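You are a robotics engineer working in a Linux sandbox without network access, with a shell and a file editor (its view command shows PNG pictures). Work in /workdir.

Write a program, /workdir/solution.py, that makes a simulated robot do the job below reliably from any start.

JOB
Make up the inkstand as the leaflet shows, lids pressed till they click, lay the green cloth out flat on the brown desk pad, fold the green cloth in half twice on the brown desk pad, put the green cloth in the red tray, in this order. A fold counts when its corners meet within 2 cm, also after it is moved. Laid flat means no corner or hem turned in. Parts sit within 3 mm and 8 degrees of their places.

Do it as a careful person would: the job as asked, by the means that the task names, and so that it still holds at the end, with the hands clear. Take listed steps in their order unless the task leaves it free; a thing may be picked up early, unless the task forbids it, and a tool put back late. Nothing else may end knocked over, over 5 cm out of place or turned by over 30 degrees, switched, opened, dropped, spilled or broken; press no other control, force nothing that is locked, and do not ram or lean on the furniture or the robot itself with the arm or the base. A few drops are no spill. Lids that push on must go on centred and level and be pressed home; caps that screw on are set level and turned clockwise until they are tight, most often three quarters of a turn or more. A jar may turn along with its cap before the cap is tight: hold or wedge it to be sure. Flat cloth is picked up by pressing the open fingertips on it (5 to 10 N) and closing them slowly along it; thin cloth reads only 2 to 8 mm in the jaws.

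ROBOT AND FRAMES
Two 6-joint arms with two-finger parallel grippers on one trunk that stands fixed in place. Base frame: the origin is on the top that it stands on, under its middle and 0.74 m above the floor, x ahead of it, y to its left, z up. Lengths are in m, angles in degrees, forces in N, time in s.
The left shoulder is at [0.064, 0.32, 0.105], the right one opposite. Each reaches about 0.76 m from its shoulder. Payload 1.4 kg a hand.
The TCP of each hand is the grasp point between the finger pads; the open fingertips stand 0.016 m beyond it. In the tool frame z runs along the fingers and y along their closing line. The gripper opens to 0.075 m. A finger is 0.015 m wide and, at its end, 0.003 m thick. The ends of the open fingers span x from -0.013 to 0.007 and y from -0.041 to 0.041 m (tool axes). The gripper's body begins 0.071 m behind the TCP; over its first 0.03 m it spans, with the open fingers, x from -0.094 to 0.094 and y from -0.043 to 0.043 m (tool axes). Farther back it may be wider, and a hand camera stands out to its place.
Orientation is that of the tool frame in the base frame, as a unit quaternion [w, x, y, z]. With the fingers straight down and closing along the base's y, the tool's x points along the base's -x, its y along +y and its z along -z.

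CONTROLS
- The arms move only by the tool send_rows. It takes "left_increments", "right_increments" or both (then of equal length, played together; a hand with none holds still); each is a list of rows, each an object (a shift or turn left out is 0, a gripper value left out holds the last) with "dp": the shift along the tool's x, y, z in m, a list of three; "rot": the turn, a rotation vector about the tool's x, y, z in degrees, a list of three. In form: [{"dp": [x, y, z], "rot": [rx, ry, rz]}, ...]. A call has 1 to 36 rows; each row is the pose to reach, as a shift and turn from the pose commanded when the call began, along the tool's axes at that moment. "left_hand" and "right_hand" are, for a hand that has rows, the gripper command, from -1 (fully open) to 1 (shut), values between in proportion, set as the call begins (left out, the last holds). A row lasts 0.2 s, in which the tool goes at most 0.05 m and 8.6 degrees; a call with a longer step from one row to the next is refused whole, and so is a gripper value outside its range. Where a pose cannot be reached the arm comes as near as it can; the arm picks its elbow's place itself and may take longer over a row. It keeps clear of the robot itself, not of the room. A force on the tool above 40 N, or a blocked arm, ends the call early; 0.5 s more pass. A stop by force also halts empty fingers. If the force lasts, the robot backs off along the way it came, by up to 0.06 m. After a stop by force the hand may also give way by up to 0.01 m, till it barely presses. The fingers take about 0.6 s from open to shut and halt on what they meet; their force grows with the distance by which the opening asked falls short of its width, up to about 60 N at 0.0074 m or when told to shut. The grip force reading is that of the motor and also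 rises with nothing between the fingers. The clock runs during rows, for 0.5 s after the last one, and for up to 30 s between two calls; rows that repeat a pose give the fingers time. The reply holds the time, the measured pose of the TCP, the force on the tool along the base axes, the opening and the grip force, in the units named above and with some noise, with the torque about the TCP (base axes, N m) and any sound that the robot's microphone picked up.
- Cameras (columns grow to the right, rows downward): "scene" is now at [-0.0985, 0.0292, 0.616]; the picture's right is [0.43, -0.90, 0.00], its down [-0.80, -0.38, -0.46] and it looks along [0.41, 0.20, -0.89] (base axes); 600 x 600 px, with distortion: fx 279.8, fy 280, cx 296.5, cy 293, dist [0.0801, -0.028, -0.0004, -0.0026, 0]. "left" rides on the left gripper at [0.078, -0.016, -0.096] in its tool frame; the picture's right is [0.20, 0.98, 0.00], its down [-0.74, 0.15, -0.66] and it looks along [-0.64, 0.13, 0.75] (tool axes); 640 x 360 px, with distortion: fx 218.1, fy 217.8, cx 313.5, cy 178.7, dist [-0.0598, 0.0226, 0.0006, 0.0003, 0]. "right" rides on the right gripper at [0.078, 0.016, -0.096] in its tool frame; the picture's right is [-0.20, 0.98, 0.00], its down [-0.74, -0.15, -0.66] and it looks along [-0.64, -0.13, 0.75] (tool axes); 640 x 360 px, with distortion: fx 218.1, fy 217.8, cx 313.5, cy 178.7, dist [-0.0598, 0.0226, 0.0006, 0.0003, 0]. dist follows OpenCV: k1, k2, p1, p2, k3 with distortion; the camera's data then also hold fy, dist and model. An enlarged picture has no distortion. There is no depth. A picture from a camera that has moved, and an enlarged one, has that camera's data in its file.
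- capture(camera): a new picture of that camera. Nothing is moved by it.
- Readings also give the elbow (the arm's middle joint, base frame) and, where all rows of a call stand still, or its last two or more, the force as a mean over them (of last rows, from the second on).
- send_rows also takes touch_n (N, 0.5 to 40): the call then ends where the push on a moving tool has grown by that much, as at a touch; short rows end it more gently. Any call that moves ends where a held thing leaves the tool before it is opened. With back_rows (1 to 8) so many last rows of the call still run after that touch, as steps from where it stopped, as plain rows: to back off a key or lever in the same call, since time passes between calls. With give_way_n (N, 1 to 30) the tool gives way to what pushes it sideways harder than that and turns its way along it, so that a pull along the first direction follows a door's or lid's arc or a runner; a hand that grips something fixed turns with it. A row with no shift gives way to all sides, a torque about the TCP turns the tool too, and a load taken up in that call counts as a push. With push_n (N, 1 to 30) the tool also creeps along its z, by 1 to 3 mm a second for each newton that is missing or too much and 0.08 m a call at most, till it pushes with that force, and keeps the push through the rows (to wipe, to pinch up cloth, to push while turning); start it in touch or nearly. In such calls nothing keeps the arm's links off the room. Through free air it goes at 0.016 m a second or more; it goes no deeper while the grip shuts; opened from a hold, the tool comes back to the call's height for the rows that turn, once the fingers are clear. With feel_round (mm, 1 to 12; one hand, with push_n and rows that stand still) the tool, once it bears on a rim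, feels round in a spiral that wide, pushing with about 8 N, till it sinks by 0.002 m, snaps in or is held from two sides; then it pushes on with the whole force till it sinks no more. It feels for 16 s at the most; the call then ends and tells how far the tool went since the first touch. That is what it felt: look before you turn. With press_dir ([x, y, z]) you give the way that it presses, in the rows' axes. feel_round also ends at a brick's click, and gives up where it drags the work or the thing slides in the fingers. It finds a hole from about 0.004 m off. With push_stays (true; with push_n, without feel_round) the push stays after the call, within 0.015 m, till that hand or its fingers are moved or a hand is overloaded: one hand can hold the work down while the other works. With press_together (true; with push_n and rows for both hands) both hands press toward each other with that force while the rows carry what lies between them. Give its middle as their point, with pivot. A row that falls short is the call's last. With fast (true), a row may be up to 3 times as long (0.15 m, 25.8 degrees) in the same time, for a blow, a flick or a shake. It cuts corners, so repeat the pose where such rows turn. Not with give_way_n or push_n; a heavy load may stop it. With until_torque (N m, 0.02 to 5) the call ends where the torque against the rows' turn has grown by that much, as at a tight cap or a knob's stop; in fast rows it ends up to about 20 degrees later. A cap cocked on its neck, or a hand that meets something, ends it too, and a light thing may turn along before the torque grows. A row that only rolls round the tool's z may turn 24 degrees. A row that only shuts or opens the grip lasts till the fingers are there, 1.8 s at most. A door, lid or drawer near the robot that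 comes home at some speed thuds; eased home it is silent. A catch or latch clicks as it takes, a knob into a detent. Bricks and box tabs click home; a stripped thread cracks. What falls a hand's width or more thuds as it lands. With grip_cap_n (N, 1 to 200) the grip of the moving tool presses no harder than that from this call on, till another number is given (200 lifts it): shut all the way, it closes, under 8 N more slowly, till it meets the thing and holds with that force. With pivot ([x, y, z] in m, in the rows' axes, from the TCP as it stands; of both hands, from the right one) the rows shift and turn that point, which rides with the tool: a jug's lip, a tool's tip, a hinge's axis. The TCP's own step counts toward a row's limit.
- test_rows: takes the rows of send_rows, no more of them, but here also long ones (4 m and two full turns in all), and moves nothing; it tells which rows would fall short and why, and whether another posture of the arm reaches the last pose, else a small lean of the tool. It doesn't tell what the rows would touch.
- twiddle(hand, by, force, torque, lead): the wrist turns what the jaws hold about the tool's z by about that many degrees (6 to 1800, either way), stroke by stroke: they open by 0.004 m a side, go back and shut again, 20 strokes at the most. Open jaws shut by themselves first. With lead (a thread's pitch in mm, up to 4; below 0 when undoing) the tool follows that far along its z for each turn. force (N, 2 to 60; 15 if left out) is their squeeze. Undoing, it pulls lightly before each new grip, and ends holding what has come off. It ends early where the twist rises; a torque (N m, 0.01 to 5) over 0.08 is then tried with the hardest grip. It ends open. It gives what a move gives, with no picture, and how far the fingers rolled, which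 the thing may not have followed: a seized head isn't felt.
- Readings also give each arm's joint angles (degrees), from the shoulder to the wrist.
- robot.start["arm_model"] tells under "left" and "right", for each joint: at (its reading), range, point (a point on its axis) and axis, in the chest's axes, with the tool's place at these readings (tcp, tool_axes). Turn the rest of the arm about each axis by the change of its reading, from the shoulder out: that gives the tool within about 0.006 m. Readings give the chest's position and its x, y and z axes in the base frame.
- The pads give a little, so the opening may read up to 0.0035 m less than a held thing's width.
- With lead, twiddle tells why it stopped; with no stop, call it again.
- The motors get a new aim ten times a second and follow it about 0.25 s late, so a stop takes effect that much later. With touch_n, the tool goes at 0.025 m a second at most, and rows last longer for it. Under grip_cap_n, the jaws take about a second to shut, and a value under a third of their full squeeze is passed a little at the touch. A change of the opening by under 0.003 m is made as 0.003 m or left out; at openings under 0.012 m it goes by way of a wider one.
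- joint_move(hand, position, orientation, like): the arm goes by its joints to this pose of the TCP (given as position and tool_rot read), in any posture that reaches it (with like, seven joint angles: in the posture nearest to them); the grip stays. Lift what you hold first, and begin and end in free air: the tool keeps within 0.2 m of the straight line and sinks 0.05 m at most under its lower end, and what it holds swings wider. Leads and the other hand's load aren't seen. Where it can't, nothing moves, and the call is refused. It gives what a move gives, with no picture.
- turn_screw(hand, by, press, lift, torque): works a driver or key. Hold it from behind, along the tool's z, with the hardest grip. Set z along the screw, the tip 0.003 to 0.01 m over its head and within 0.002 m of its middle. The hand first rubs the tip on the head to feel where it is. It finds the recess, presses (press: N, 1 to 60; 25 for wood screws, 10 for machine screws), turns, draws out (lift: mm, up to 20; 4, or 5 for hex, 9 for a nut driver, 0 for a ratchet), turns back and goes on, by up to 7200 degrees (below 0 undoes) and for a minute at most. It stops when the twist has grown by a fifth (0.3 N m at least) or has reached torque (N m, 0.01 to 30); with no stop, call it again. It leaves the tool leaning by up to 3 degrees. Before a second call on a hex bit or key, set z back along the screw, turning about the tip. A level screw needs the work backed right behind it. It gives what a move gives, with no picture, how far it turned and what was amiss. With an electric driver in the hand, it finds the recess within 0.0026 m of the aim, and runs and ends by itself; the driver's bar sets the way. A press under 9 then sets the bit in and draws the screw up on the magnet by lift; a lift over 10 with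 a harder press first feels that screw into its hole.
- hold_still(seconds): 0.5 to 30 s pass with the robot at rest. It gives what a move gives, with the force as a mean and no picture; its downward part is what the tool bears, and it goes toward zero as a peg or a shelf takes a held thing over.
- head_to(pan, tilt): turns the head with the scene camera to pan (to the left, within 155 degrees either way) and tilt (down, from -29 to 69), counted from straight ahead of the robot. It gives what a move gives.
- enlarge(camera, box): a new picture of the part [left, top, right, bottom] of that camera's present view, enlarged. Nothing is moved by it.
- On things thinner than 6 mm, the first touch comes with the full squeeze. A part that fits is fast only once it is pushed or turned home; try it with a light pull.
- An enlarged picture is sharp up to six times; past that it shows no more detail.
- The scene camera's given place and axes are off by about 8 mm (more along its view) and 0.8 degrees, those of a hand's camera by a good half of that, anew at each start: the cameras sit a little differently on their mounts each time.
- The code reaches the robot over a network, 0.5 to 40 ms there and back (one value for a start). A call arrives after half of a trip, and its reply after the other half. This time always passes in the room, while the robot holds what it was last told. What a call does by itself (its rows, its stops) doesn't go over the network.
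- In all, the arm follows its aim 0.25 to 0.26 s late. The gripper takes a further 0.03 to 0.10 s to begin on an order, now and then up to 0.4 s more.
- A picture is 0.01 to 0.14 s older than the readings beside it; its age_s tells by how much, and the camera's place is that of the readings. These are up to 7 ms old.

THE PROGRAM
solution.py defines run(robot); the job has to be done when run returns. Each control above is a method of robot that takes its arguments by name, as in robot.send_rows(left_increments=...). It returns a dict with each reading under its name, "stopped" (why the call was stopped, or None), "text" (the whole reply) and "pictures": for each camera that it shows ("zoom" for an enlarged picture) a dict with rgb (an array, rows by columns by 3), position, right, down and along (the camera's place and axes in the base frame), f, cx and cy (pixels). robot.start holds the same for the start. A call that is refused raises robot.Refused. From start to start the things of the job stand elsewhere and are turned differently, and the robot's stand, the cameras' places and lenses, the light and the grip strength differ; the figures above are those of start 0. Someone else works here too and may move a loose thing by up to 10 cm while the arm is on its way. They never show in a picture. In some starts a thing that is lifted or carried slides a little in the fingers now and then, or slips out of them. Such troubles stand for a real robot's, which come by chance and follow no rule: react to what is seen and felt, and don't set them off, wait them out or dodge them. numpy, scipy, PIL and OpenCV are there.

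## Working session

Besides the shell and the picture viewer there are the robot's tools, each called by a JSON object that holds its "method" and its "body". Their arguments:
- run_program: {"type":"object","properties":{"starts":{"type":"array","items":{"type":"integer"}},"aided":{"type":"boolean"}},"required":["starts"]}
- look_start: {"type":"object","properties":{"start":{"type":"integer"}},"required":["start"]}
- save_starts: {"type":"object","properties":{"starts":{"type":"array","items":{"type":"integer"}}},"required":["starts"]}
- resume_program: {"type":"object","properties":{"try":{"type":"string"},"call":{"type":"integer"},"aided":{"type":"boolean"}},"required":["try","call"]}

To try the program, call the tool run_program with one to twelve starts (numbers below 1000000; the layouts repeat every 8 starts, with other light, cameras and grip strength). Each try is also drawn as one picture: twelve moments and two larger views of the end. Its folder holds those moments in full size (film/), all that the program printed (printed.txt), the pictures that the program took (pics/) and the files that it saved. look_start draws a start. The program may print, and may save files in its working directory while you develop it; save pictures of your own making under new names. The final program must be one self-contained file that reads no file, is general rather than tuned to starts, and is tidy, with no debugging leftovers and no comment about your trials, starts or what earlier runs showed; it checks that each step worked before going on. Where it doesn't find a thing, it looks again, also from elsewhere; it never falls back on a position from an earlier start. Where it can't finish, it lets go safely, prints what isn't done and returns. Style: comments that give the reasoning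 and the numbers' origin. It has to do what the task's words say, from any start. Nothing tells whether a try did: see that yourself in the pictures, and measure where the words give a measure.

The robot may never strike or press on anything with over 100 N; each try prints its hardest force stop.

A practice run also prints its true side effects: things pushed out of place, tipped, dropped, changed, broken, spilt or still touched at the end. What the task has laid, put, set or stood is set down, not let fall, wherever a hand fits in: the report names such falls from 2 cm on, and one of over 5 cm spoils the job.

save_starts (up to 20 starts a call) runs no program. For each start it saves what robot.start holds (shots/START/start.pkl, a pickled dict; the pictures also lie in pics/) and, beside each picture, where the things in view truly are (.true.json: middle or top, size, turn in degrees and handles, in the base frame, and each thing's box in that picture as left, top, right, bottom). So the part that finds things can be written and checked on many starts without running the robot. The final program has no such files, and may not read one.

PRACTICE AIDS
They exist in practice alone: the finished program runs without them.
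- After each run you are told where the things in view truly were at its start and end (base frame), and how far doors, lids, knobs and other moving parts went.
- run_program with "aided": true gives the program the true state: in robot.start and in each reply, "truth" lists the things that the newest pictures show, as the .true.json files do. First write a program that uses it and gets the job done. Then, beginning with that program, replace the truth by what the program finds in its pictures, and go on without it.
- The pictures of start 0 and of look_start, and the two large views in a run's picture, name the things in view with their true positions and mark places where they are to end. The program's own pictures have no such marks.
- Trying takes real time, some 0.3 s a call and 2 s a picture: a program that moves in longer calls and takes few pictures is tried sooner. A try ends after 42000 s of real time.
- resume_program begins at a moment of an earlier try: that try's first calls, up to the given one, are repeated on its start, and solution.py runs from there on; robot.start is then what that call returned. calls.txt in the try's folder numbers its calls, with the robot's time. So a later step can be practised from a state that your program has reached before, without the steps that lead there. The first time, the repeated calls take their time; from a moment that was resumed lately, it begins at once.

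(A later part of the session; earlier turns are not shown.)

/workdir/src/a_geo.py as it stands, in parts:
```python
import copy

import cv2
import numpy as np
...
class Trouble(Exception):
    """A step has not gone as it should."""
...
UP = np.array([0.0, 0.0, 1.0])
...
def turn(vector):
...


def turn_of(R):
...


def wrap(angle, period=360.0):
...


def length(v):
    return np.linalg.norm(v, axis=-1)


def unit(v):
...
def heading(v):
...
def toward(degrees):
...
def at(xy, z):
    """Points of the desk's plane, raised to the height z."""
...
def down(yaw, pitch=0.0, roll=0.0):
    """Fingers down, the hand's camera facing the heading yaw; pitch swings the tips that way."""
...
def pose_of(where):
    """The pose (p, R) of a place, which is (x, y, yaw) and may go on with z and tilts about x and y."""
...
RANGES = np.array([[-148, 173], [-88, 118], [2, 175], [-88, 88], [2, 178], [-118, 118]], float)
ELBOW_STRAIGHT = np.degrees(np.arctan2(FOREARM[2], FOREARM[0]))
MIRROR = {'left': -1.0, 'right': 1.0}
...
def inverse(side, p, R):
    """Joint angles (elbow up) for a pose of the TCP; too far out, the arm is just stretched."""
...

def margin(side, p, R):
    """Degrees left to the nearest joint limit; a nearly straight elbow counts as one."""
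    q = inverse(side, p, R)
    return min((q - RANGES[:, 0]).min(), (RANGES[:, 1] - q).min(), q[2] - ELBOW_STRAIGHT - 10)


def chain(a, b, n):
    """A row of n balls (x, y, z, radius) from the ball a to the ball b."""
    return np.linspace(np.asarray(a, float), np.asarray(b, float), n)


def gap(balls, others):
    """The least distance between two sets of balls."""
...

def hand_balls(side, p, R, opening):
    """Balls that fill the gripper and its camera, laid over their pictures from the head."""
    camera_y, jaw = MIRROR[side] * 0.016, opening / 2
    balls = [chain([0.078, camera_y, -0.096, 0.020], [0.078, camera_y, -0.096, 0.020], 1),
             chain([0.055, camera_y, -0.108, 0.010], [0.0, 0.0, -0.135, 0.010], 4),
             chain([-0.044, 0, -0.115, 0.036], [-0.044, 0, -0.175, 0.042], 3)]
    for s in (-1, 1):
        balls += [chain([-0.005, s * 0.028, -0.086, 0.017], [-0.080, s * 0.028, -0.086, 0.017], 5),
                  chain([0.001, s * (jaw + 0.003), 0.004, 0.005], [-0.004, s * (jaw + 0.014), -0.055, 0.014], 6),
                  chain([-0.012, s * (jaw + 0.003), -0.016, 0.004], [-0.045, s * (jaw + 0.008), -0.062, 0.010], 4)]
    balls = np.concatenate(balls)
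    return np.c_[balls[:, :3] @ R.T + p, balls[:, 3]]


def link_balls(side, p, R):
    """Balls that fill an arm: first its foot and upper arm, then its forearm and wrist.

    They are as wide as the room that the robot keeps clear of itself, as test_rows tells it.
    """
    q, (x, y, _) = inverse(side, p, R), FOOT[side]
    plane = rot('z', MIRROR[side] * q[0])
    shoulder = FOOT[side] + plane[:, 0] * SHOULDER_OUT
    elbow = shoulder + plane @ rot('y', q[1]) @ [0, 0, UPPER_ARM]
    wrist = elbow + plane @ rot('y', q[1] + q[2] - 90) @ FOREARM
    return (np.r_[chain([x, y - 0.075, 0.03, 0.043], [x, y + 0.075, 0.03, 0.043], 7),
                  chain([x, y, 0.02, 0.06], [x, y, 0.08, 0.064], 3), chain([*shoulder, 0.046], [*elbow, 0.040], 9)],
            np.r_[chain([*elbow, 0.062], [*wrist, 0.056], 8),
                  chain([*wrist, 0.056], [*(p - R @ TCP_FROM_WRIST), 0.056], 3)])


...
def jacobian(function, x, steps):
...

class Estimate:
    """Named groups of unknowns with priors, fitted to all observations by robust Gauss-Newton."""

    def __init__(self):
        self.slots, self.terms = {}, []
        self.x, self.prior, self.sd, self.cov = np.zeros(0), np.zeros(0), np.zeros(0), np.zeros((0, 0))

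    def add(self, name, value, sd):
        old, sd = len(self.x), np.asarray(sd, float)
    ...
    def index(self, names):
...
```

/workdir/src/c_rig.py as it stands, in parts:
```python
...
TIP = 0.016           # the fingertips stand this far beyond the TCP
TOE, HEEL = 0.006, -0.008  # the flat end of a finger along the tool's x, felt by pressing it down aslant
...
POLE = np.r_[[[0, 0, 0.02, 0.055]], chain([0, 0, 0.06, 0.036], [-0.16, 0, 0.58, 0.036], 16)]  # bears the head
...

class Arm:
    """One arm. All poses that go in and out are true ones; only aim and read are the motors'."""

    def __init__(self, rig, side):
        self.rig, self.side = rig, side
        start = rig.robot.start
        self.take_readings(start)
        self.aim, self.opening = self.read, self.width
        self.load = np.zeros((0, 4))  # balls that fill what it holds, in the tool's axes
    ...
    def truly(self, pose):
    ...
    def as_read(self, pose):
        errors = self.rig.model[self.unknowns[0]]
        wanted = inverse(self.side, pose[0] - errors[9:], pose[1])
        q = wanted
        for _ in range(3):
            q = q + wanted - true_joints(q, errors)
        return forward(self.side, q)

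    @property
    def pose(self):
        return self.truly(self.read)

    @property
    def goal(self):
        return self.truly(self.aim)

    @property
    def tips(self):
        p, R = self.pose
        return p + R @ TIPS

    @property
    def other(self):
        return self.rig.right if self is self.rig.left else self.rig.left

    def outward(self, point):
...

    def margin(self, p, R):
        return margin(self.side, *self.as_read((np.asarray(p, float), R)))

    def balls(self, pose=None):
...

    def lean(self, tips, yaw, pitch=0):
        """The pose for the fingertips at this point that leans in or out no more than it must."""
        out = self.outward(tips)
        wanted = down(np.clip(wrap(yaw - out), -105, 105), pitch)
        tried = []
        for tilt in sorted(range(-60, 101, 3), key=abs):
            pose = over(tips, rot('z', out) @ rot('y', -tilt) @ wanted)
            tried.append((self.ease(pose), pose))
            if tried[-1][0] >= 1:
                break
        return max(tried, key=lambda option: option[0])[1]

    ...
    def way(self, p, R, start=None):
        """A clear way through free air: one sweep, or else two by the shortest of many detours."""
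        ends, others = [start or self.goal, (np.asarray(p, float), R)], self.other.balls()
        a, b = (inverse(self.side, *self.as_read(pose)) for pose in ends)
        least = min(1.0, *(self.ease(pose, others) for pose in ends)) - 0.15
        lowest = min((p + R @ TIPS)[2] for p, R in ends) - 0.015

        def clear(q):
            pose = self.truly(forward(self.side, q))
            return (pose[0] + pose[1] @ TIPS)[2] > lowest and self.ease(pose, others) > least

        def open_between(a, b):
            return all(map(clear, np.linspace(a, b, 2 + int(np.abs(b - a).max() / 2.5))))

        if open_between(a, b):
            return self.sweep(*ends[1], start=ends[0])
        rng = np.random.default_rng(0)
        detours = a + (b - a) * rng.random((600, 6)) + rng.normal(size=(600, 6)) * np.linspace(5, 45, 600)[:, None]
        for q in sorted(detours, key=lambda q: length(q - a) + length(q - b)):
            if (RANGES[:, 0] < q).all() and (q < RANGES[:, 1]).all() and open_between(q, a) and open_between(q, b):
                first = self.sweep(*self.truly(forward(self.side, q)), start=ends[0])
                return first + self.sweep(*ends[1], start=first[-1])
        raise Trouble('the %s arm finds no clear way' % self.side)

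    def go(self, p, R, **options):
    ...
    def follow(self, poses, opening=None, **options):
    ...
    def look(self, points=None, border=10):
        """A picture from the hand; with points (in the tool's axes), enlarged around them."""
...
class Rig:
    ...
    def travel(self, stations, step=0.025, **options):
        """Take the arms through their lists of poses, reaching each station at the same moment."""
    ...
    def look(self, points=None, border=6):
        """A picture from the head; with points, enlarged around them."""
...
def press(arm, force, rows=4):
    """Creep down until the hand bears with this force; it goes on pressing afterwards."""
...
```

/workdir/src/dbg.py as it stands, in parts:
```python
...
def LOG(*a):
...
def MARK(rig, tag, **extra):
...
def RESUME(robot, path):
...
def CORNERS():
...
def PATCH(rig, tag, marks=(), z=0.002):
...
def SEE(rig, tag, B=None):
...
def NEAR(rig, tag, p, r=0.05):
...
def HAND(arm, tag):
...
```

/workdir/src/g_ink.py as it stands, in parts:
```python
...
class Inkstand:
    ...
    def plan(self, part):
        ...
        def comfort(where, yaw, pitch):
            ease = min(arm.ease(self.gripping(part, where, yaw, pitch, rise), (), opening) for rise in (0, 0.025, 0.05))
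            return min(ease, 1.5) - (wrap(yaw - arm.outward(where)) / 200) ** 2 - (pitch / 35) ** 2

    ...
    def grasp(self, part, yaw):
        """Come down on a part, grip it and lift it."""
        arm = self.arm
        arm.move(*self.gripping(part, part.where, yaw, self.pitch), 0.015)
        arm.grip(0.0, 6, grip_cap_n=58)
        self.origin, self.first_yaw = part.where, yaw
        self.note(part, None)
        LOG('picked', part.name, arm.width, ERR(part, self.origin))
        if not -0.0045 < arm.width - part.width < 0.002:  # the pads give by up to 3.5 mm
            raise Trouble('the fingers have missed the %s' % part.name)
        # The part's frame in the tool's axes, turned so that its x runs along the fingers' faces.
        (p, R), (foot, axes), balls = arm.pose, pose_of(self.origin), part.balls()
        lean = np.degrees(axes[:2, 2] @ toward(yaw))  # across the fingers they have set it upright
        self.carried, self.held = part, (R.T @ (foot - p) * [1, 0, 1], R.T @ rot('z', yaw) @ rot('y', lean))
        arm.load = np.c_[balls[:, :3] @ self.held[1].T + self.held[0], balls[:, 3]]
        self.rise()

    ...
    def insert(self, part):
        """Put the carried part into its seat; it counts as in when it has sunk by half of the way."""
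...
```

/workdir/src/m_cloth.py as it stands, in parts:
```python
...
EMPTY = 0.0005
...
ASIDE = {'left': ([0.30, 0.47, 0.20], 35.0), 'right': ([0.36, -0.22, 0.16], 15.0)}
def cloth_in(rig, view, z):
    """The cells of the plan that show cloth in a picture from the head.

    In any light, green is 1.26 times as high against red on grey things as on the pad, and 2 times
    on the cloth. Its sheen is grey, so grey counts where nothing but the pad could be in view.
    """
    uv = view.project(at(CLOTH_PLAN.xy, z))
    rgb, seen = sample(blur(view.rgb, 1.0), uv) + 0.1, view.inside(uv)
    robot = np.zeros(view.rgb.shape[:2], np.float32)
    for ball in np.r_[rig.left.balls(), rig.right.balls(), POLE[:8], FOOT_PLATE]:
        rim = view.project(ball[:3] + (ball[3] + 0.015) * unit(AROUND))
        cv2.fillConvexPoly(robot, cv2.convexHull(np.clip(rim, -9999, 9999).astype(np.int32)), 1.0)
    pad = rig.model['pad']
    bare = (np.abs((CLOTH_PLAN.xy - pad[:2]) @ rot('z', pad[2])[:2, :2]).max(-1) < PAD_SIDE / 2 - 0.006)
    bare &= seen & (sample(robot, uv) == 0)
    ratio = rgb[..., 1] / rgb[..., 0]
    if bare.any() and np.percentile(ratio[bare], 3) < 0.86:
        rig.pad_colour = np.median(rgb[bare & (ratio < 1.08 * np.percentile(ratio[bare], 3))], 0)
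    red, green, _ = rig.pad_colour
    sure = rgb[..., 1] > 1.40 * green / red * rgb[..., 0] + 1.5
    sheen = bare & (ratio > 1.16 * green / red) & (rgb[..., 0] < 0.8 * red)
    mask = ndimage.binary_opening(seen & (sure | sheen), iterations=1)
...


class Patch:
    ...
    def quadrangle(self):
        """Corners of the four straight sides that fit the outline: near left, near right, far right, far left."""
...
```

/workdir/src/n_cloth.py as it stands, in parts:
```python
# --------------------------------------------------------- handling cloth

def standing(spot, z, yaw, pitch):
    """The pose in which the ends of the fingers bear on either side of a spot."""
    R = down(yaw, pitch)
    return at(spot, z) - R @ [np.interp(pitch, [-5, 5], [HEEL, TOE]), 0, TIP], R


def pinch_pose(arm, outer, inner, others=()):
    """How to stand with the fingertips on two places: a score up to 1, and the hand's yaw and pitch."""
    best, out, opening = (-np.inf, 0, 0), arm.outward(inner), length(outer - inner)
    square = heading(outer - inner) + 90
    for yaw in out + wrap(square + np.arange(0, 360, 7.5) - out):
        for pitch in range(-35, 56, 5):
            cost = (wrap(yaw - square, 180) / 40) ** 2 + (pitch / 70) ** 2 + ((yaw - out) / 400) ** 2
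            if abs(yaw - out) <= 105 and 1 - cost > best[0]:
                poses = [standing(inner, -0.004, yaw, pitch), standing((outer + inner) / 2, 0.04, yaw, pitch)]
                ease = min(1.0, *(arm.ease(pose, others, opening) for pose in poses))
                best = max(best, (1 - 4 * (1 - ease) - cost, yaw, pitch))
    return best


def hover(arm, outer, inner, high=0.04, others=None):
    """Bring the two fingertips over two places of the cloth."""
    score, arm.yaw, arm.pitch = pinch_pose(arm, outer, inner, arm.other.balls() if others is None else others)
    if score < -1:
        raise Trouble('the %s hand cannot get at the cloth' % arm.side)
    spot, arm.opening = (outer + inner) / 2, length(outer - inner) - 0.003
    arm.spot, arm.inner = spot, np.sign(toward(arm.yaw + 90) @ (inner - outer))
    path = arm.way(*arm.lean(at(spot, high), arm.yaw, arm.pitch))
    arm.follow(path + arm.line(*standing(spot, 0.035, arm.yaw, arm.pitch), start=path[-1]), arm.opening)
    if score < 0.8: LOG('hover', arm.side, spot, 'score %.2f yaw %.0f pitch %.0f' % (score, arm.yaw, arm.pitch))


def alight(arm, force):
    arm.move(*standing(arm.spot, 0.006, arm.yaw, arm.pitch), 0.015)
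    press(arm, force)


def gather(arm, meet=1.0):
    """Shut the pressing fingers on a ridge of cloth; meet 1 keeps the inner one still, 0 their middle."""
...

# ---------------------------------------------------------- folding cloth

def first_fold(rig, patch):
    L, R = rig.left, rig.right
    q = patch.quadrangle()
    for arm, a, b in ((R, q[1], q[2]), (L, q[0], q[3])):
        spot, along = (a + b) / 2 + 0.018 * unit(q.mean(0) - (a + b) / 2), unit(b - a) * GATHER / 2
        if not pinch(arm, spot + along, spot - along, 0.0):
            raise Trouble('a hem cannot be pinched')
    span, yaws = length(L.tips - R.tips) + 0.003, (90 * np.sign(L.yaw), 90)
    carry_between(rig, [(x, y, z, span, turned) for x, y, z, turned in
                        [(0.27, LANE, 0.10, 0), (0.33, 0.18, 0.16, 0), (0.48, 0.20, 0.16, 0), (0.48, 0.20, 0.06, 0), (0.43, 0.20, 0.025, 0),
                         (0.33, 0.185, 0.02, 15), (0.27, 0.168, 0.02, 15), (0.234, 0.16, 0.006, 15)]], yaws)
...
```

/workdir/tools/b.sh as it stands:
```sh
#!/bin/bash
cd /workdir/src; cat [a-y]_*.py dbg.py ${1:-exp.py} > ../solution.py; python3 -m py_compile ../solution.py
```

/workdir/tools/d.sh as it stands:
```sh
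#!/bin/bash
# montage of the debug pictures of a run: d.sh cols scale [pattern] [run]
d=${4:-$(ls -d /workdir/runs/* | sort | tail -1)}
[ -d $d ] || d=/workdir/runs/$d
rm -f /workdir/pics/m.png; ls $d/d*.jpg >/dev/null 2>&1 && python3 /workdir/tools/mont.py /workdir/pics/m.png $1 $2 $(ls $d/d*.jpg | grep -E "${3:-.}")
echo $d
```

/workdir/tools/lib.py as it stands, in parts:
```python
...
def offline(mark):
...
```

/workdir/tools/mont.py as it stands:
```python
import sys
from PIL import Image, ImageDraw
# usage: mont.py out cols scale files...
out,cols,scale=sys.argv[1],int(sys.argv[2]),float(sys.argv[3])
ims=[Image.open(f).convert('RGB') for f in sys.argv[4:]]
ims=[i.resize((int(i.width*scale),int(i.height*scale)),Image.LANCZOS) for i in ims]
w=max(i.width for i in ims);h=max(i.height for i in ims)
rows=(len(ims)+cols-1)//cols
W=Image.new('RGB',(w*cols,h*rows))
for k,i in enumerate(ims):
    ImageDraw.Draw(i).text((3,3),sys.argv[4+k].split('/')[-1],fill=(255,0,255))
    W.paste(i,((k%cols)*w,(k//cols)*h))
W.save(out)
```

View /workdir/pics/m.png

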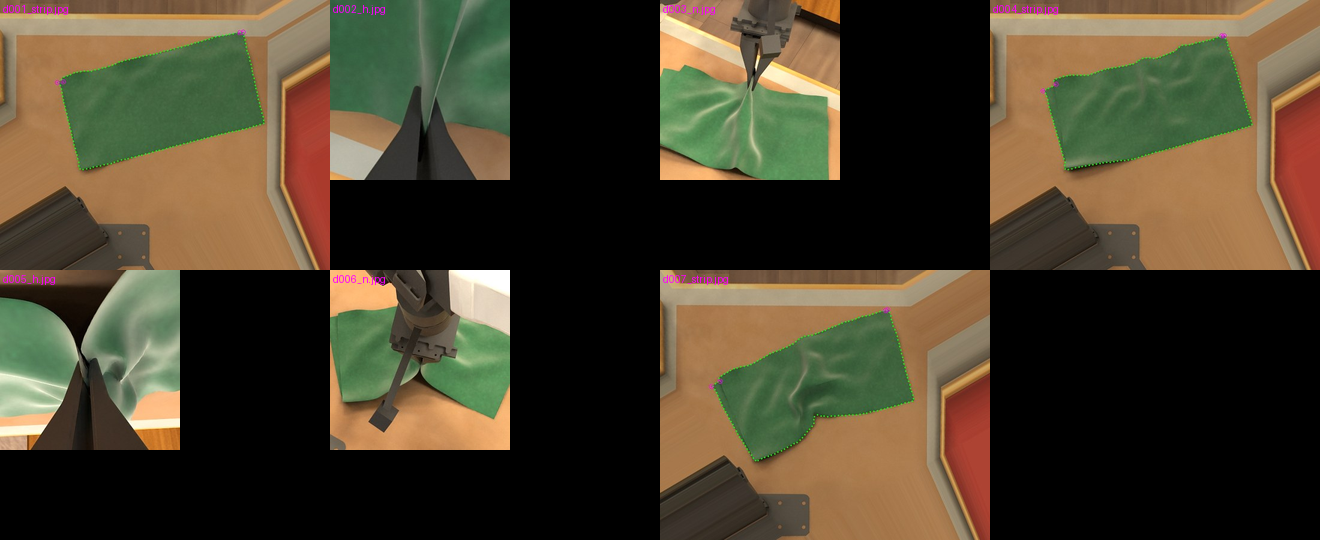

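```bash
cd /workdir && cp src/n_cloth.py src/old_n_cloth.txt && python3 - <<'EOF'
s = open('src/a_geo.py').read()
s = s.replace("import copy\n", "import copy\nimport functools\n")
s = s.replace(s[s.index('def margin(side'):s.index('def chain(')], '')
old = s[s.index('def hand_balls('):s.index('def link_balls(')]
new = old.replace('def hand_balls(side, p, R, opening):', '''def carried(balls, pose):
    """Balls that are given in the tool's axes, for the tool in this pose."""
    return np.c_[balls[:, :3] @ pose[1].T + pose[0], balls[:, 3]]


@functools.lru_cache(None)
def hand_balls(side, opening):''').replace("""    balls = np.concatenate(balls)
    return np.c_[balls[:, :3] @ R.T + p, balls[:, 3]]""", "    return np.concatenate(balls)")
s = s.replace(old, new)
s = s.replace("    return np.linspace(np.asarray(a, float), np.asarray(b, float), n)", "    return np.add(a, np.outer(np.arange(n) / max(n - 1, 1), np.subtract(b, a)))")
open('src/a_geo.py', 'w').write(s)

s = open('src/c_rig.py').read()
s = s.replace('class Arm:', '''class Posture:
    """An arm in some pose, and its room to each limit: 1 or more is comfortable, at 0 it is met.

    The robot keeps clear of itself by its readings, so that part is judged by them too.
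    """

    def __init__(self, arm, pose, opening=None):
        self.pose, read = pose, arm.as_read(pose)
        shape = hand_balls(arm.side, arm.opening if opening is None else opening)
        hand, (upper, fore) = carried(shape, pose), link_balls(arm.side, *read)
        self.balls = np.concatenate([hand, *link_balls(arm.side, *pose)])
        self.as_read = np.r_[carried(shape, read), upper, fore]
        q, short = inverse(arm.side, *read), length(arm.truly(read)[0] - pose[0])
        joints = np.r_[np.minimum(q - RANGES[:, 0], RANGES[:, 1] - q), q[2] - ELBOW_STRAIGHT - 10 - 1000 * short]
        bulky, laden = hand[hand[:, 3] > 0.015], np.r_[hand, carried(arm.load, pose)]
        things = min([gap(laden, balls) for balls in arm.rig.obstacles.values()] + [(bulky[:, 2] - bulky[:, 3]).min()])
        self.room = np.r_[joints / 8, gap(self.as_read[:len(shape)], np.r_[upper, POLE]) / 0.015, things / 0.01]

    def apart(self, other):
        """Room to the other arm; test_rows objects once the balls are within 25 mm."""
        return min(gap(self.balls, other.balls) / 0.015, gap(self.as_read, other.as_read) / 0.03)


class Arm:''')
s = s.replace(s[s.index('    def margin(self'):s.index('    def lean(self')], '''    @property
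    def posture(self):
        return Posture(self, self.goal)

    def ease(self, pose, other=None, opening=None):
        posture = Posture(self, pose, opening)
        return min(posture.room.min(), posture.apart(other) if other else np.inf)

''')
s = s.replace("ends, others = [start or self.goal, (np.asarray(p, float), R)], self.other.balls()", "ends, other = [start or self.goal, (np.asarray(p, float), R)], self.other.posture").replace("self.ease(pose, others)", "self.ease(pose, other)")
open('src/c_rig.py', 'w').write(s)
s = open('src/g_ink.py').read()
s = s.replace("rise), (), opening)", "rise), None, opening)")
s = s.replace("(p, R), (foot, axes), balls = arm.pose, pose_of(self.origin), part.balls()", "(p, R), (foot, axes) = arm.pose, pose_of(self.origin)").replace("np.c_[balls[:, :3] @ self.held[1].T + self.held[0], balls[:, 3]]", "carried(part.balls(), self.held)")
open('src/g_ink.py', 'w').write(s)
s = open('src/m_cloth.py').read()
s = s.replace("rig.left.balls(), rig.right.balls()", "rig.left.posture.balls, rig.right.posture.balls")
open('src/m_cloth.py', 'w').write(s)

open('src/n_cloth.py', 'w').write('''

# --------------------------------------------------------- handling cloth

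def sole(R):
    """From the TCP to the middle of the line on which the ends of the fingers bear."""
    return R @ [np.interp(-R[2, 0], [-0.09, 0.09], [HEEL, TOE]), 0, TIP]


def standing(point, R):
    return np.asarray(point, float) - sole(R), R


def compromise(wishes, before):
    """Turns (rotation vectors) away from the wished poses that give the arms room, and the poses then.

    wishes gives each arm's (point, R); the turns are kept small and near to those before.
    """
    idle = [arm.other.posture for arm in wishes if arm.other not in wishes]

    @functools.lru_cache(None)
    def posture(arm, *vector):
        return Posture(arm, standing(wishes[arm][0], turn(vector) @ wishes[arm][1]))

    def postures(x):
        return [posture(arm, *vector) for arm, vector in zip(wishes, x.reshape(-1, 3))]

    def misfit(x):
        both = postures(x)
        room = np.concatenate([each.room for each in both] + [[Posture.apart(*both, *idle)]])
        return np.r_[x / 40, (x - before) / 60, 5 * np.maximum(1.1 - room, 0)]

    x = before
    for _ in range(15):
        r, J = jacobian(misfit, x, np.full(len(x), 0.2))
        step = -np.linalg.lstsq(J, r, rcond=None)[0]
        step *= min(1, 15 / max(length(step), 1e-9))
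        step = min((step * share for share in (1, 0.4, 0.15, 0.05, 0)), key=lambda step: length(misfit(x + step)))
        x = x + step
        if length(step) < 0.3:
            break
    if misfit(x)[2 * len(x):].max() > 2: LOG('tight', [w[0] for w in wishes.values()], x.round(), np.argmax(misfit(x)[2 * len(x):]), 'room %.2f' % (1.1 - misfit(x)[2 * len(x):].max() / 5))
    return x, [each.pose for each in postures(x)]


def carry(rig, routes, step=0.025, **options):
    """Lead the fingertips along routes of (x, y, z, yaw), leaning no more than the arms need."""
    routes = {arm: np.array([[*arm.spot, arm.yaw], *route], float) for arm, route in routes.items()}
    counts = np.max([length(np.diff(route, axis=0) / [0.04, 0.04, 0.04, 20]) for route in routes.values()], 0)
    fine = [np.concatenate([np.linspace(a, b, int(n) + 2)[1:] for a, b, n in zip(route, route[1:], counts)])
            for route in routes.values()]
    turns = np.concatenate([turn_of(arm.goal[1] @ down(arm.yaw, arm.pitch).T) for arm in routes])
    stations = []
    for points in zip(*fine):
        turns, poses = compromise({arm: (p[:3], down(p[3], arm.pitch)) for arm, p in zip(routes, points)}, turns)
        stations.append(poses)
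    for arm, route in routes.items():
        arm.yaw = route[-1, 3]
    return rig.travel(dict(zip(routes, zip(*stations))), step, free=False, **options)


def carry_between(rig, way, **options):
    """Lead both hands as one through stations of (x, y, z, span, turn): their middle, distance and turn from y."""
    now = wrap(heading(rig.left.spot - rig.right.spot) - 90)
    return carry(rig, {arm: [[*([x, y] + k * span / 2 * toward(turned + 90)), z, arm.yaw + turned - now]
                             for x, y, z, span, turned in way]
                       for arm, k in ((rig.left, 1), (rig.right, -1))}, **options)


def shift(rig, moves, step=0.012, **options):
    return carry(rig, {arm: [[*(arm.spot + move), arm.yaw]] for arm, move in moves.items()}, step, **options)


def lift_off(rig, arms):
    shift(rig, {arm: 0.05 * UP for arm in arms}, 0.02)


def step_aside(rig, arms=None):
    for arm in arms or (rig.right, rig.left):
        if length(arm.tips - ASIDE[arm.side][0]) > 0.01:
            arm.go(*arm.lean(*ASIDE[arm.side]))


class Stance:
    """A way for a hand to stand with its fingertips on two places of the cloth."""

    def __init__(self, arm, cost, outer, inner, yaw, pitch):
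        self.arm, self.outer, self.inner, self.yaw, self.pitch = arm, outer, inner, yaw, pitch
        self.spot, self.opening = (outer + inner) / 2, round(length(outer - inner) - 0.003, 3)
        self.posture = Posture(arm, standing(at(self.spot, -0.003), down(yaw, pitch)), self.opening)
        self.cost = cost + (pitch / 60) ** 2 + 4 * max(0, 1 - self.posture.room.min())


def stances(arm, pinches, turned=0.0):
    """The ways to make one of these pinches (cost, outer, inner), the best first.

    The wrist rolls 118 degrees either way; it must also allow for the turn that is to follow.
    """
    found = []
    for cost, outer, inner in pinches:
        out = arm.outward(inner)
        for yaw in out + wrap(heading(outer - inner) + np.array([90, -90]) - out):
            if abs(yaw - out) < 115:
                twist = max(0, abs(yaw + turned - arm.outward([0.3, 0.2 - MIRROR[arm.side] * 0.1])) - 105)
                found += [Stance(arm, cost + (twist / 30) ** 2, outer, inner, yaw, pitch) for pitch in range(-36, 55, 6)]
    return sorted((stance for stance in found if stance.cost < 2.5), key=lambda stance: stance.cost)


def pair_up(lefts, rights):
    """The best two stances that leave each other room, and their cost."""
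    best = (np.inf, ())
    for a in lefts:
        for b in rights:
            if a.cost + b.cost < best[0] and a.posture.apart(b.posture) >= 1:
                best = (a.cost + b.cost, (a, b))
    return best


def alight(rig, chosen, force, high=0.04):
    """Bring the open fingertips down on the cloth and leave them pressing."""
    if not chosen:
        raise Trouble('the hands cannot get at the cloth')
    wishes = {stance.arm: (at(stance.spot, high), stance.posture.pose[1]) for stance in chosen}
    for stance in chosen:
        arm = stance.arm
        arm.yaw, arm.pitch, arm.opening = stance.yaw, stance.pitch, stance.opening
        arm.inner = np.sign(toward(arm.yaw + 90) @ (stance.inner - stance.outer))
        LOG('stance', arm.side, stance.spot, 'cost %.2f yaw %.0f pitch %.0f' % (stance.cost, stance.yaw, stance.pitch))
    for arm, pose in zip(wishes, compromise(wishes, np.zeros(3 * len(wishes)))[1]):
        arm.go(*pose, opening=arm.opening)
    rig.travel({arm: [standing(at(point, z), R) for z in (0.025, 0.007)] for arm, (point, R) in wishes.items()}, 0.015)
    for arm in wishes:
        press(arm, force)


def work_fingers(rig, arms, opening, meet):
    """Open or shut pressing fingers; meet 1 keeps the inner one still, 0 their middle.

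    They go in steps of 7 mm, because a lower layer of cloth only follows fingers that are slow.
    """
    starts = {arm: (*arm.goal, arm.opening) for arm in arms}
    steps = int(np.ceil(max(abs(arm.opening - opening) for arm in arms) / 0.007))
    for share in np.arange(1, steps + 1) / steps:
        closed = {arm: share * (start[2] - opening) for arm, start in starts.items()}
        rig.play({arm: [(p + meet * arm.inner * R[:, 1] * closed[arm] / 2, R)] for arm, (p, R, _) in starts.items()},
                 {arm: start[2] - closed[arm] for arm, start in starts.items()}, rest=0, grip_cap_n=40)


def gather(rig, arms, meet, shut=0.0):
    """Shut the pressing fingers on a ridge of cloth and raise it a little."""
    work_fingers(rig, arms, 0.012, meet)
    rig.play({arm: [arm.goal] * 3 for arm in arms}, {arm: shut for arm in arms}, rest=0)
    LOG('shut', [arm.width for arm in arms])
    rig.travel({arm: [(arm.goal[0] + 0.012 * UP, arm.goal[1])] for arm in arms}, 0.006)
    if min(arm.width for arm in arms) < EMPTY:
        raise Trouble('the fingers have missed the cloth')


def let_go(rig, arms, opening=0.04):
    rig.play({arm: [arm.goal] * 3 for arm in arms}, {arm: opening for arm in arms}, rest=0)
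    lift_off(rig, arms)
''')
s = open('src/c_rig.py').read()
s = s.replace("""    @property
    def other(self):""", """    @property
    def spot(self):
        p, R = self.goal
        return p + sole(R)

    @property
    def other(self):""")
open('src/c_rig.py', 'w').write(s)
open('src/p_fold.py', 'w').write('''

# ---------------------------------------------------------- folding cloth

def pinches_at_middle(a, b, inset, width):
    """Pinches along the edge from a to b, at its middle; the cloth lies to the left of it."""
    inward = toward(heading(b - a) + 90)
    for askew in (0, -8, 8, -16, 16):
        half = toward(heading(b - a) + askew) * width / 2
        spot = (a + b) / 2 + (inset + 0.7 * abs(half @ inward)) * inward
        yield (askew / 16) ** 2, spot + half, spot - half
''')
EOF
cat > src/exp.py <<'EOF'
def main(robot):
    rig, _ = RESUME(robot, '/workdir/runs/041_start0/mark_strip.pkl'); L, R = rig.left, rig.right
    P = PATCH(rig, 'strip'); q = P.quadrangle(); along = unit(q[3] - q[2])
    cost, chosen = pair_up(stances(L, pinches_at_middle(q[2], q[3], 0.014, 0.062), 75), stances(R, pinches_at_middle(q[0], q[1], 0.012, 0.062), 75))
    alight(rig, chosen, 7); rig.look(); c0 = CORNERS()
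    D = lambda: (rig.look(), ((CORNERS() - c0)[[0, 3, 1, 2], :2] @ along * 1000).round())[1]
    work_fingers(rig, [L, R], 0.019, 0); LOG(D(), L.width, R.width)
    gather(rig, [L, R], 0, 0.002); LOG(D(), L.width, R.width); HAND(L, 'h')
    span, m = length(L.spot - R.spot), (L.spot + R.spot) / 2
    carry_between(rig, [(m[0], m[1], 0.08, span, -75)]); LOG(D(), L.width, R.width); SEE(rig, 'up')
    carry_between(rig, [(0.33, 0.16, 0.16, span, -60), (0.40, 0.15, 0.16, span, -10), (0.48, 0.14, 0.16, span, 0)]); SEE(rig, 'hang')
    carry_between(rig, [(x, 0.14, z, span, 0) for x, z in [(0.48, 0.06), (0.43, 0.025), (0.25, 0.02), (0.22, 0.008)]]); SEE(rig, 'down'); LOG(L.width, R.width)
    MARK(rig, 'down')
    let_go(rig, [L, R], 0.06); step_aside(rig); PATCH(rig, 'end'); NEAR(rig, 'n', [0.27, 0.14, 0], 0.12); MARK(rig, 'end')
EOF
tools/b.sh; cat > /tmp/t1.py <<'EOF'
import sys; sys.path.insert(0, '/workdir/tools')
from lib import *
import lib
lib.LOG = print
rig, _ = offline('041_start0/mark_strip.pkl'); L, R = rig.left, rig.right
def play(paths, openings=None, **k):
    for a, p in paths.items(): a.aim = a.read = a.as_read(p[-1]); a.width = 0.003
    for a, o in (openings or {}).items(): a.opening = o
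rig.play = play
q = np.array([[0.185, 0.3155], [0.264, 0.009], [0.4178, 0.0446], [0.3389, 0.3523]])
t = time.time()
cost, chosen = pair_up(stances(L, pinches_at_middle(q[2], q[3], 0.014, 0.062), 75), stances(R, pinches_at_middle(q[0], q[1], 0.012, 0.062), 75)); print(cost, time.time() - t)
alight(rig, chosen, 7); gather(rig, [L, R], 0, 0.002); print(time.time() - t)
span, m = length(L.spot - R.spot), (L.spot + R.spot) / 2
for w in [(m[0], m[1], 0.08, span, -75), (0.33, 0.16, 0.16, span, -60), (0.40, 0.15, 0.16, span, -10), (0.48, 0.14, 0.16, span, 0)] + [(x, 0.14, z, span, 0) for x, z in [(0.48, 0.06), (0.43, 0.025), (0.25, 0.02), (0.22, 0.008)]]:
    carry_between(rig, [w]); print(np.round(w, 2), [turn_of(a.goal[1] @ down(a.yaw, a.pitch).T).round() for a in (L, R)], '%.1f' % (time.time() - t))
EOF
python3 /tmp/t1.py
```

```text
0.7 0.12682533264160156
stance left [0.3648 0.195 ] cost 0.09 yaw 14 pitch -18
stance right [0.239 0.166] cost 0.61 yaw 22 pitch 36
shut [0.003, 0.003]
0.2945277690887451
[  0.3    0.18   0.08   0.13 -75.  ] [array([ -4., -10.,   2.]), array([ 1., -2., -1.])] 0.4
[  0.33   0.16   0.16   0.13 -60.  ] [array([ -7., -22.,   6.]), array([ 2., -3.,  0.])] 0.5
[  0.4    0.15   0.16   0.13 -10.  ] [array([-3., -9.,  3.]), array([ 2., -1., -0.])] 0.6
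tight [array([0.4341, 0.2105, 0.16  ]), array([0.4192, 0.0828, 0.16  ])] [-3. -9.  3.  2. -1. -0.] 15 room -0.59
[0.48 0.14 0.16 0.13 0.  ] [array([-2., -9.,  3.]), array([  6., -18.,   7.])] 0.7
[0.48 0.14 0.06 0.13 0.  ] [array([-0., -2.,  1.]), array([ 1., -5.,  1.])] 0.8
[0.43 0.14 0.02 0.13 0.  ] [array([-1., -1.,  0.]), array([ 1., -1.,  0.])] 0.9
[0.25 0.14 0.02 0.13 0.  ] [array([-1., -0.,  0.]), array([ 1., -0., -0.])] 0.9
[0.22 0.14 0.01 0.13 0.  ] [array([-1., -0.,  0.]), array([ 1.,  0., -0.])] 0.9
```

```bash
cd /workdir && python3 - <<'EOF'
s = open('src/n_cloth.py').read()
s = s.replace("5 * np.maximum(1.1 - room, 0)]", "np.logaddexp(0, 5 * (0.8 - room))]")
s = s.replace("for _ in range(15):", "for _ in range(25):").replace("if length(step) < 0.3:", "if length(step) < 0.1:")
s = s.replace("[2 * len(x):].max() > 2:", "[2 * len(x):].max() > 1.3:").replace("(1.1 - misfit(x)[2 * len(x):].max() / 5)", "(0.8 - np.log(np.expm1(min(300, misfit(x)[2 * len(x):].max()))) / 5)")
open('src/n_cloth.py', 'w').write(s)
EOF
python3 /tmp/t1.py
```

```text
0.7 0.12886619567871094
stance left [0.3648 0.195 ] cost 0.09 yaw 14 pitch -18
stance right [0.239 0.166] cost 0.61 yaw 22 pitch 36
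shut [0.003, 0.003]
0.33087587356567383
[  0.3    0.18   0.08   0.13 -75.  ] [array([ -6., -11.,   2.]), array([ 3., -4., -1.])] 0.4
[  0.33   0.16   0.16   0.13 -60.  ] [array([ -7., -22.,   6.]), array([ 3., -5.,  1.])] 0.6
[  0.4    0.15   0.16   0.13 -10.  ] [array([ -3., -10.,   3.]), array([ 2., -0., -0.])] 0.8
tight [array([0.4571, 0.2075, 0.16  ]), array([0.4496, 0.0791, 0.16  ])] [-2. -9.  3. 11. -6. 11.] 15 room -0.66
[0.48 0.14 0.16 0.13 0.  ] [array([ -2., -10.,   3.]), array([ 14., -16.,  15.])] 1.0
[0.48 0.14 0.06 0.13 0.  ] [array([-2., -1.,  0.]), array([ 3., -3., -1.])] 1.1
[0.43 0.14 0.02 0.13 0.  ] [array([-2., -0.,  0.]), array([ 2., -0., -1.])] 1.2
[0.25 0.14 0.02 0.13 0.  ] [array([-2., -0.,  0.]), array([ 2.,  0., -1.])] 1.2
[0.22 0.14 0.01 0.13 0.  ] [array([-3., -0.,  0.]), array([ 3.,  0., -1.])] 1.3
```

```bash
cd /workdir && python3 - <<'EOF'
s = open('src/n_cloth.py').read()
old = s[s.index("    x = before\n"):s.index("    if misfit(x)[2 * len(x):].max() > 1.3")]
s = s.replace(old, '''    x, rng = descend(misfit, before), np.random.default_rng(0)
    for _ in range(12):
        if misfit(x)[2 * len(x):].max() > 1:  # caught in a corner
            x = min(x, descend(misfit, before + rng.normal(0, 15, len(x))), key=lambda x: length(misfit(x)))
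''')
open('src/n_cloth.py', 'w').write(s)
s = open('src/a_geo.py').read()
s = s.replace('class Estimate:', '''def descend(misfit, x):
    """The nearest least-squares minimum of a function of some angles (degrees)."""
    for _ in range(25):
        r, J = jacobian(misfit, x, np.full(len(x), 0.2))
        step = -np.linalg.lstsq(J, r, rcond=None)[0]
        step *= min(1, 15 / max(length(step), 1e-9))
        step = min((step * share for share in (1, 0.4, 0.15, 0.05, 0)), key=lambda step: length(misfit(x + step)))
        x = x + step
        if length(step) < 0.1:
            break
    return x


class Estimate:''')
open('src/a_geo.py', 'w').write(s)
EOF
python3 /tmp/t1.py | tail -6; tools/b.sh
```

```text
[  0.4    0.15   0.16   0.13 -10.  ] [array([ -3., -10.,   3.]), array([ 2., -0., -0.])] 0.8
[0.48 0.14 0.16 0.13 0.  ] [array([ -2., -10.,   3.]), array([ 11., -12.,   3.])] 1.1
[0.48 0.14 0.06 0.13 0.  ] [array([-2., -1.,  0.]), array([ 3., -3., -1.])] 1.2
[0.43 0.14 0.02 0.13 0.  ] [array([-2., -0.,  0.]), array([ 2., -0., -1.])] 1.3
[0.25 0.14 0.02 0.13 0.  ] [array([-2., -0.,  0.]), array([ 2.,  0., -1.])] 1.4
[0.22 0.14 0.01 0.13 0.  ] [array([-3., -0.,  0.]), array([ 3.,  0., -1.])] 1.4
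```

{"method": "resume_program", "body": {"try": "041_start0", "call": 222, "aided": true}}

```text
start 0: the program ran to its end; ended at 399 s after 38 calls; force stops 0; side effects: none; picture: runs/054_start0/film.png
truly, at the start (base frame, m): inkstand base middle [0.11, 0.538, 0.015], turned 94.0 degrees; inkwell middle [0.278, 0.631, 0.027], turned 97.0 degrees; pen socket middle [0.375, 0.525, 0.022], turned 92.0 degrees; desk pen middle [0.355, 0.474, 0.066], turned 92.0 degrees; inkwell middle [0.35, 0.634, 0.027], turned 88.0 degrees; pen socket middle [0.259, 0.522, 0.022], turned 92.0 degrees; desk pen middle [0.283, 0.471, 0.066], turned 92.0 degrees; sand shaker middle [0.317, 0.524, 0.028], turned 92.0 degrees; inkwell lid middle [0.351, 0.574, 0.015], turned 92.0 degrees; inkwell lid middle [0.279, 0.571, 0.015], turned 92.0 degrees; green cloth middle [0.185, 0.217, 0.025], its own corners [[0.276, 0.157, 0.006], [0.256, 0.236, 0.001], [0.128, 0.3, 0.001], [0.152, 0.144, 0.001]], 18% lying open; brown desk pad top [0.2, 0.215, 0.0], turned 90.0 degrees; red tray inside top [0.235, -0.137, 0.005], turned 90.0 degrees; inkstand leaflet middle [-0.139, 0.569, 0.133], turned 78.0 degrees; red tray middle [0.235, -0.137, 0.011], turned 90.0 degrees; inkstand parts tray middle [0.316, 0.558, 0.019], turned 92.0 degrees
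truly, at the end (base frame, m): inkstand base middle [0.11, 0.538, 0.015], turned 94.0 degrees; inkwell middle [0.278, 0.631, 0.027], turned 97.0 degrees; pen socket middle [0.375, 0.525, 0.022], turned 92.0 degrees; desk pen middle [0.355, 0.474, 0.066], turned 92.0 degrees; inkwell middle [0.35, 0.634, 0.027], turned 88.0 degrees; pen socket middle [0.259, 0.522, 0.022], turned 92.0 degrees; desk pen middle [0.283, 0.471, 0.066], turned 92.0 degrees; sand shaker middle [0.317, 0.524, 0.028], turned 92.0 degrees; inkwell lid middle [0.351, 0.574, 0.015], turned 92.0 degrees; inkwell lid middle [0.279, 0.571, 0.015], turned 92.0 degrees; green cloth middle [0.274, 0.119, 0.008], its own corners [[0.37, 0.203, 0.001], [0.324, 0.164, 0.001], [0.364, 0.086, 0.001], [0.396, 0.127, 0.007]], 30% lying open; brown desk pad top [0.2, 0.215, 0.0], turned 90.0 degrees; red tray inside top [0.235, -0.137, 0.005], turned 90.0 degrees; inkstand parts tray middle [0.316, 0.558, 0.019], turned 92.0 degrees; red tray middle [0.235, -0.137, 0.011], turned 90.0 degrees
```

```bash
cd /workdir; d=$(tools/d.sh 4 0.7); cut -c1-150 $d/log.txt
```

```text
[226 344s] CLOTH 1 strip area 0.53 [[0.416, 0.045, 0.001], [0.333, 0.344, 0.008], [0.332, 0.354, 0.001], [0.415, 0.051, 0.001]] 0.51 0.01 {}
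[226 344s] stance left [0.3647 0.195 ] cost 0.09 yaw 14 pitch -18
[226 344s] stance right [0.239 0.166] cost 0.61 yaw 22 pitch 36
[241 371s] [ 20.  18. -17. -18.] 0.0182 0.0167
[244 374s] shut [0.0119, 0.0029]
[246 375s] [ 20.  17. -22. -19.] 0.0119 0.0029
[249 377s] [ 56.  55. -63. -61.] 0.0119 0.0029
[250 377s] CLOTH up [[0.403, 0.1, 0.001], [0.327, 0.278, 0.004], [0.324, 0.29, 0.001], [0.4, 0.104, 0.001]] 0.32 0.102 {}
[252 383s] CLOTH hang [[0.486, 0.207, 0.018], [0.454, 0.186, 0.04], [0.462, 0.124, -0.005], [0.506, 0.143, -0.013]] 0.09 0.184 {}
[254 388s] CLOTH down [[0.37, 0.201, 0.001], [0.324, 0.163, 0.001], [0.363, 0.086, 0.001], [0.395, 0.125, 0.006]] 0.28 0.036 {}
[254 388s] 0.0117 0.0029
[254 388s] MARK down
[260 399s] CLOTH 6 end area 0.29 [[0.37, 0.203, 0.001], [0.324, 0.164, 0.001], [0.364, 0.086, 0.001], [0.396, 0.127, 0.007]] 0.3 0.037 {}
[261 399s] MARK end
```

View /workdir/pics/m.png

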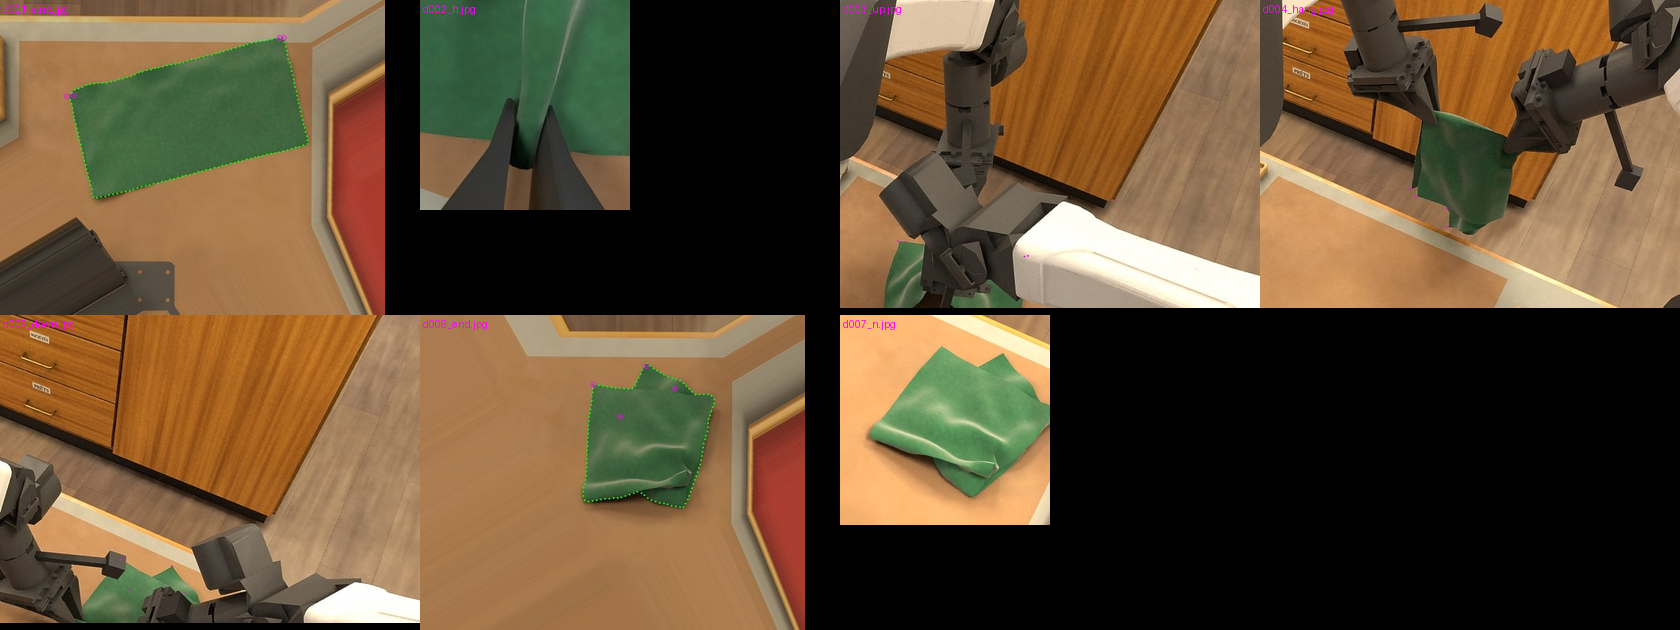

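```bash
cd /workdir && cp src/exp.py src/exp_fold2.txt && cat > src/exp.py <<'EOF'
def main(robot):
    rig, _ = RESUME(robot, '/workdir/runs/041_start0/mark_strip.pkl'); L, R = rig.left, rig.right
    for off in (0, -3, -6, -9, -12, -15, 3, 6):
        rig.look(); c0 = CORNERS(); a, b = c0[0, :2], c0[1, :2]; along = unit(b - a); b = b + 0.003 * along
        alight(rig, stances(L, list(pinches_at_middle(a + along * off / 1000, b + along * off / 1000, 0.014, 0.062))[:1])[:1], 7, 0.025)
        D = lambda: (rig.look(), ((CORNERS() - c0)[[0, 3, 1, 2], :2] @ along * 1000).round())[1]
        work_fingers(rig, [L], 0.019, 0); d = D(); ws = []
        for o, cap in ((0.013, 10), (0.0, 10), (0.0, 25)):
            rig.play({L: [L.goal] * 3}, {L: o}, rest=0, grip_cap_n=cap); ws.append(L.width)
        LOG('off', off, 'len %.3f' % length(b - a), 'lower at %.0f' % ((c0[2] + c0[3] - c0[0] - c0[1])[:2] @ along * 500 - 1.5), d, ws, D()); HAND(L, 'h')
        work_fingers(rig, [L], 0.062, 0); shift(rig, {L: 0.025 * UP})
    step_aside(rig); PATCH(rig, 'end')
EOF
tools/b.sh
```

```text
(no output)
```

{"method": "resume_program", "body": {"try": "041_start0", "call": 222, "aided": true}}

```text
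start 0: the program ran to its end; ended at 359 s after 14 calls; force stops 0; side effects: signing cloth is still touched; picture: runs/055_start0/film.png
truly, at the start (base frame, m): inkstand base middle [0.11, 0.538, 0.015], turned 94.0 degrees; inkwell middle [0.278, 0.631, 0.027], turned 97.0 degrees; pen socket middle [0.375, 0.525, 0.022], turned 92.0 degrees; desk pen middle [0.355, 0.474, 0.066], turned 92.0 degrees; inkwell middle [0.35, 0.634, 0.027], turned 88.0 degrees; pen socket middle [0.259, 0.522, 0.022], turned 92.0 degrees; desk pen middle [0.283, 0.471, 0.066], turned 92.0 degrees; sand shaker middle [0.317, 0.524, 0.028], turned 92.0 degrees; inkwell lid middle [0.351, 0.574, 0.015], turned 92.0 degrees; inkwell lid middle [0.279, 0.571, 0.015], turned 92.0 degrees; green cloth middle [0.185, 0.217, 0.025], its own corners [[0.276, 0.157, 0.006], [0.256, 0.236, 0.001], [0.128, 0.3, 0.001], [0.152, 0.144, 0.001]], 18% lying open; brown desk pad top [0.2, 0.215, 0.0], turned 90.0 degrees; red tray inside top [0.235, -0.137, 0.005], turned 90.0 degrees; inkstand leaflet middle [-0.139, 0.569, 0.133], turned 78.0 degrees; red tray middle [0.235, -0.137, 0.011], turned 90.0 degrees; inkstand parts tray middle [0.316, 0.558, 0.019], turned 92.0 degrees
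truly, at the end (base frame, m): inkstand base middle [0.11, 0.538, 0.015], turned 94.0 degrees; inkwell middle [0.278, 0.631, 0.027], turned 97.0 degrees; pen socket middle [0.375, 0.525, 0.022], turned 92.0 degrees; desk pen middle [0.355, 0.474, 0.066], turned 92.0 degrees; inkwell middle [0.35, 0.634, 0.027], turned 88.0 degrees; pen socket middle [0.259, 0.522, 0.022], turned 92.0 degrees; desk pen middle [0.283, 0.471, 0.066], turned 92.0 degrees; sand shaker middle [0.317, 0.524, 0.028], turned 92.0 degrees; inkwell lid middle [0.351, 0.574, 0.015], turned 92.0 degrees; inkwell lid middle [0.279, 0.571, 0.015], turned 92.0 degrees; green cloth middle [0.309, 0.182, 0.003], its own corners [[0.424, 0.071, 0.001], [0.352, 0.321, 0.008], [0.349, 0.336, 0.001], [0.421, 0.074, 0.001]], 47% lying open; brown desk pad top [0.2, 0.215, 0.0], turned 90.0 degrees; red tray inside top [0.235, -0.137, 0.005], turned 90.0 degrees; red tray middle [0.235, -0.137, 0.011], turned 90.0 degrees; inkstand parts tray middle [0.316, 0.558, 0.019], turned 92.0 degrees
```

```bash
cd /workdir; d=$(tools/d.sh 5 0.7); grep -v stance $d/log.txt | cut -c1-150
```

```text
[237 359s]    >> send_rows ['stopped in row 1 (left hand): the held thing left the tool; the commanded pose is now the measured one']
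[237 359s] FAILED Trouble('stopped in row 1 (left hand): the held thing left the tool; the commanded pose is now the measured one') [('main', 1804), (
```

View /workdir/pics/m.png

```text
The path /workdir/pics/m.png does not exist. Please provide a valid path.
```

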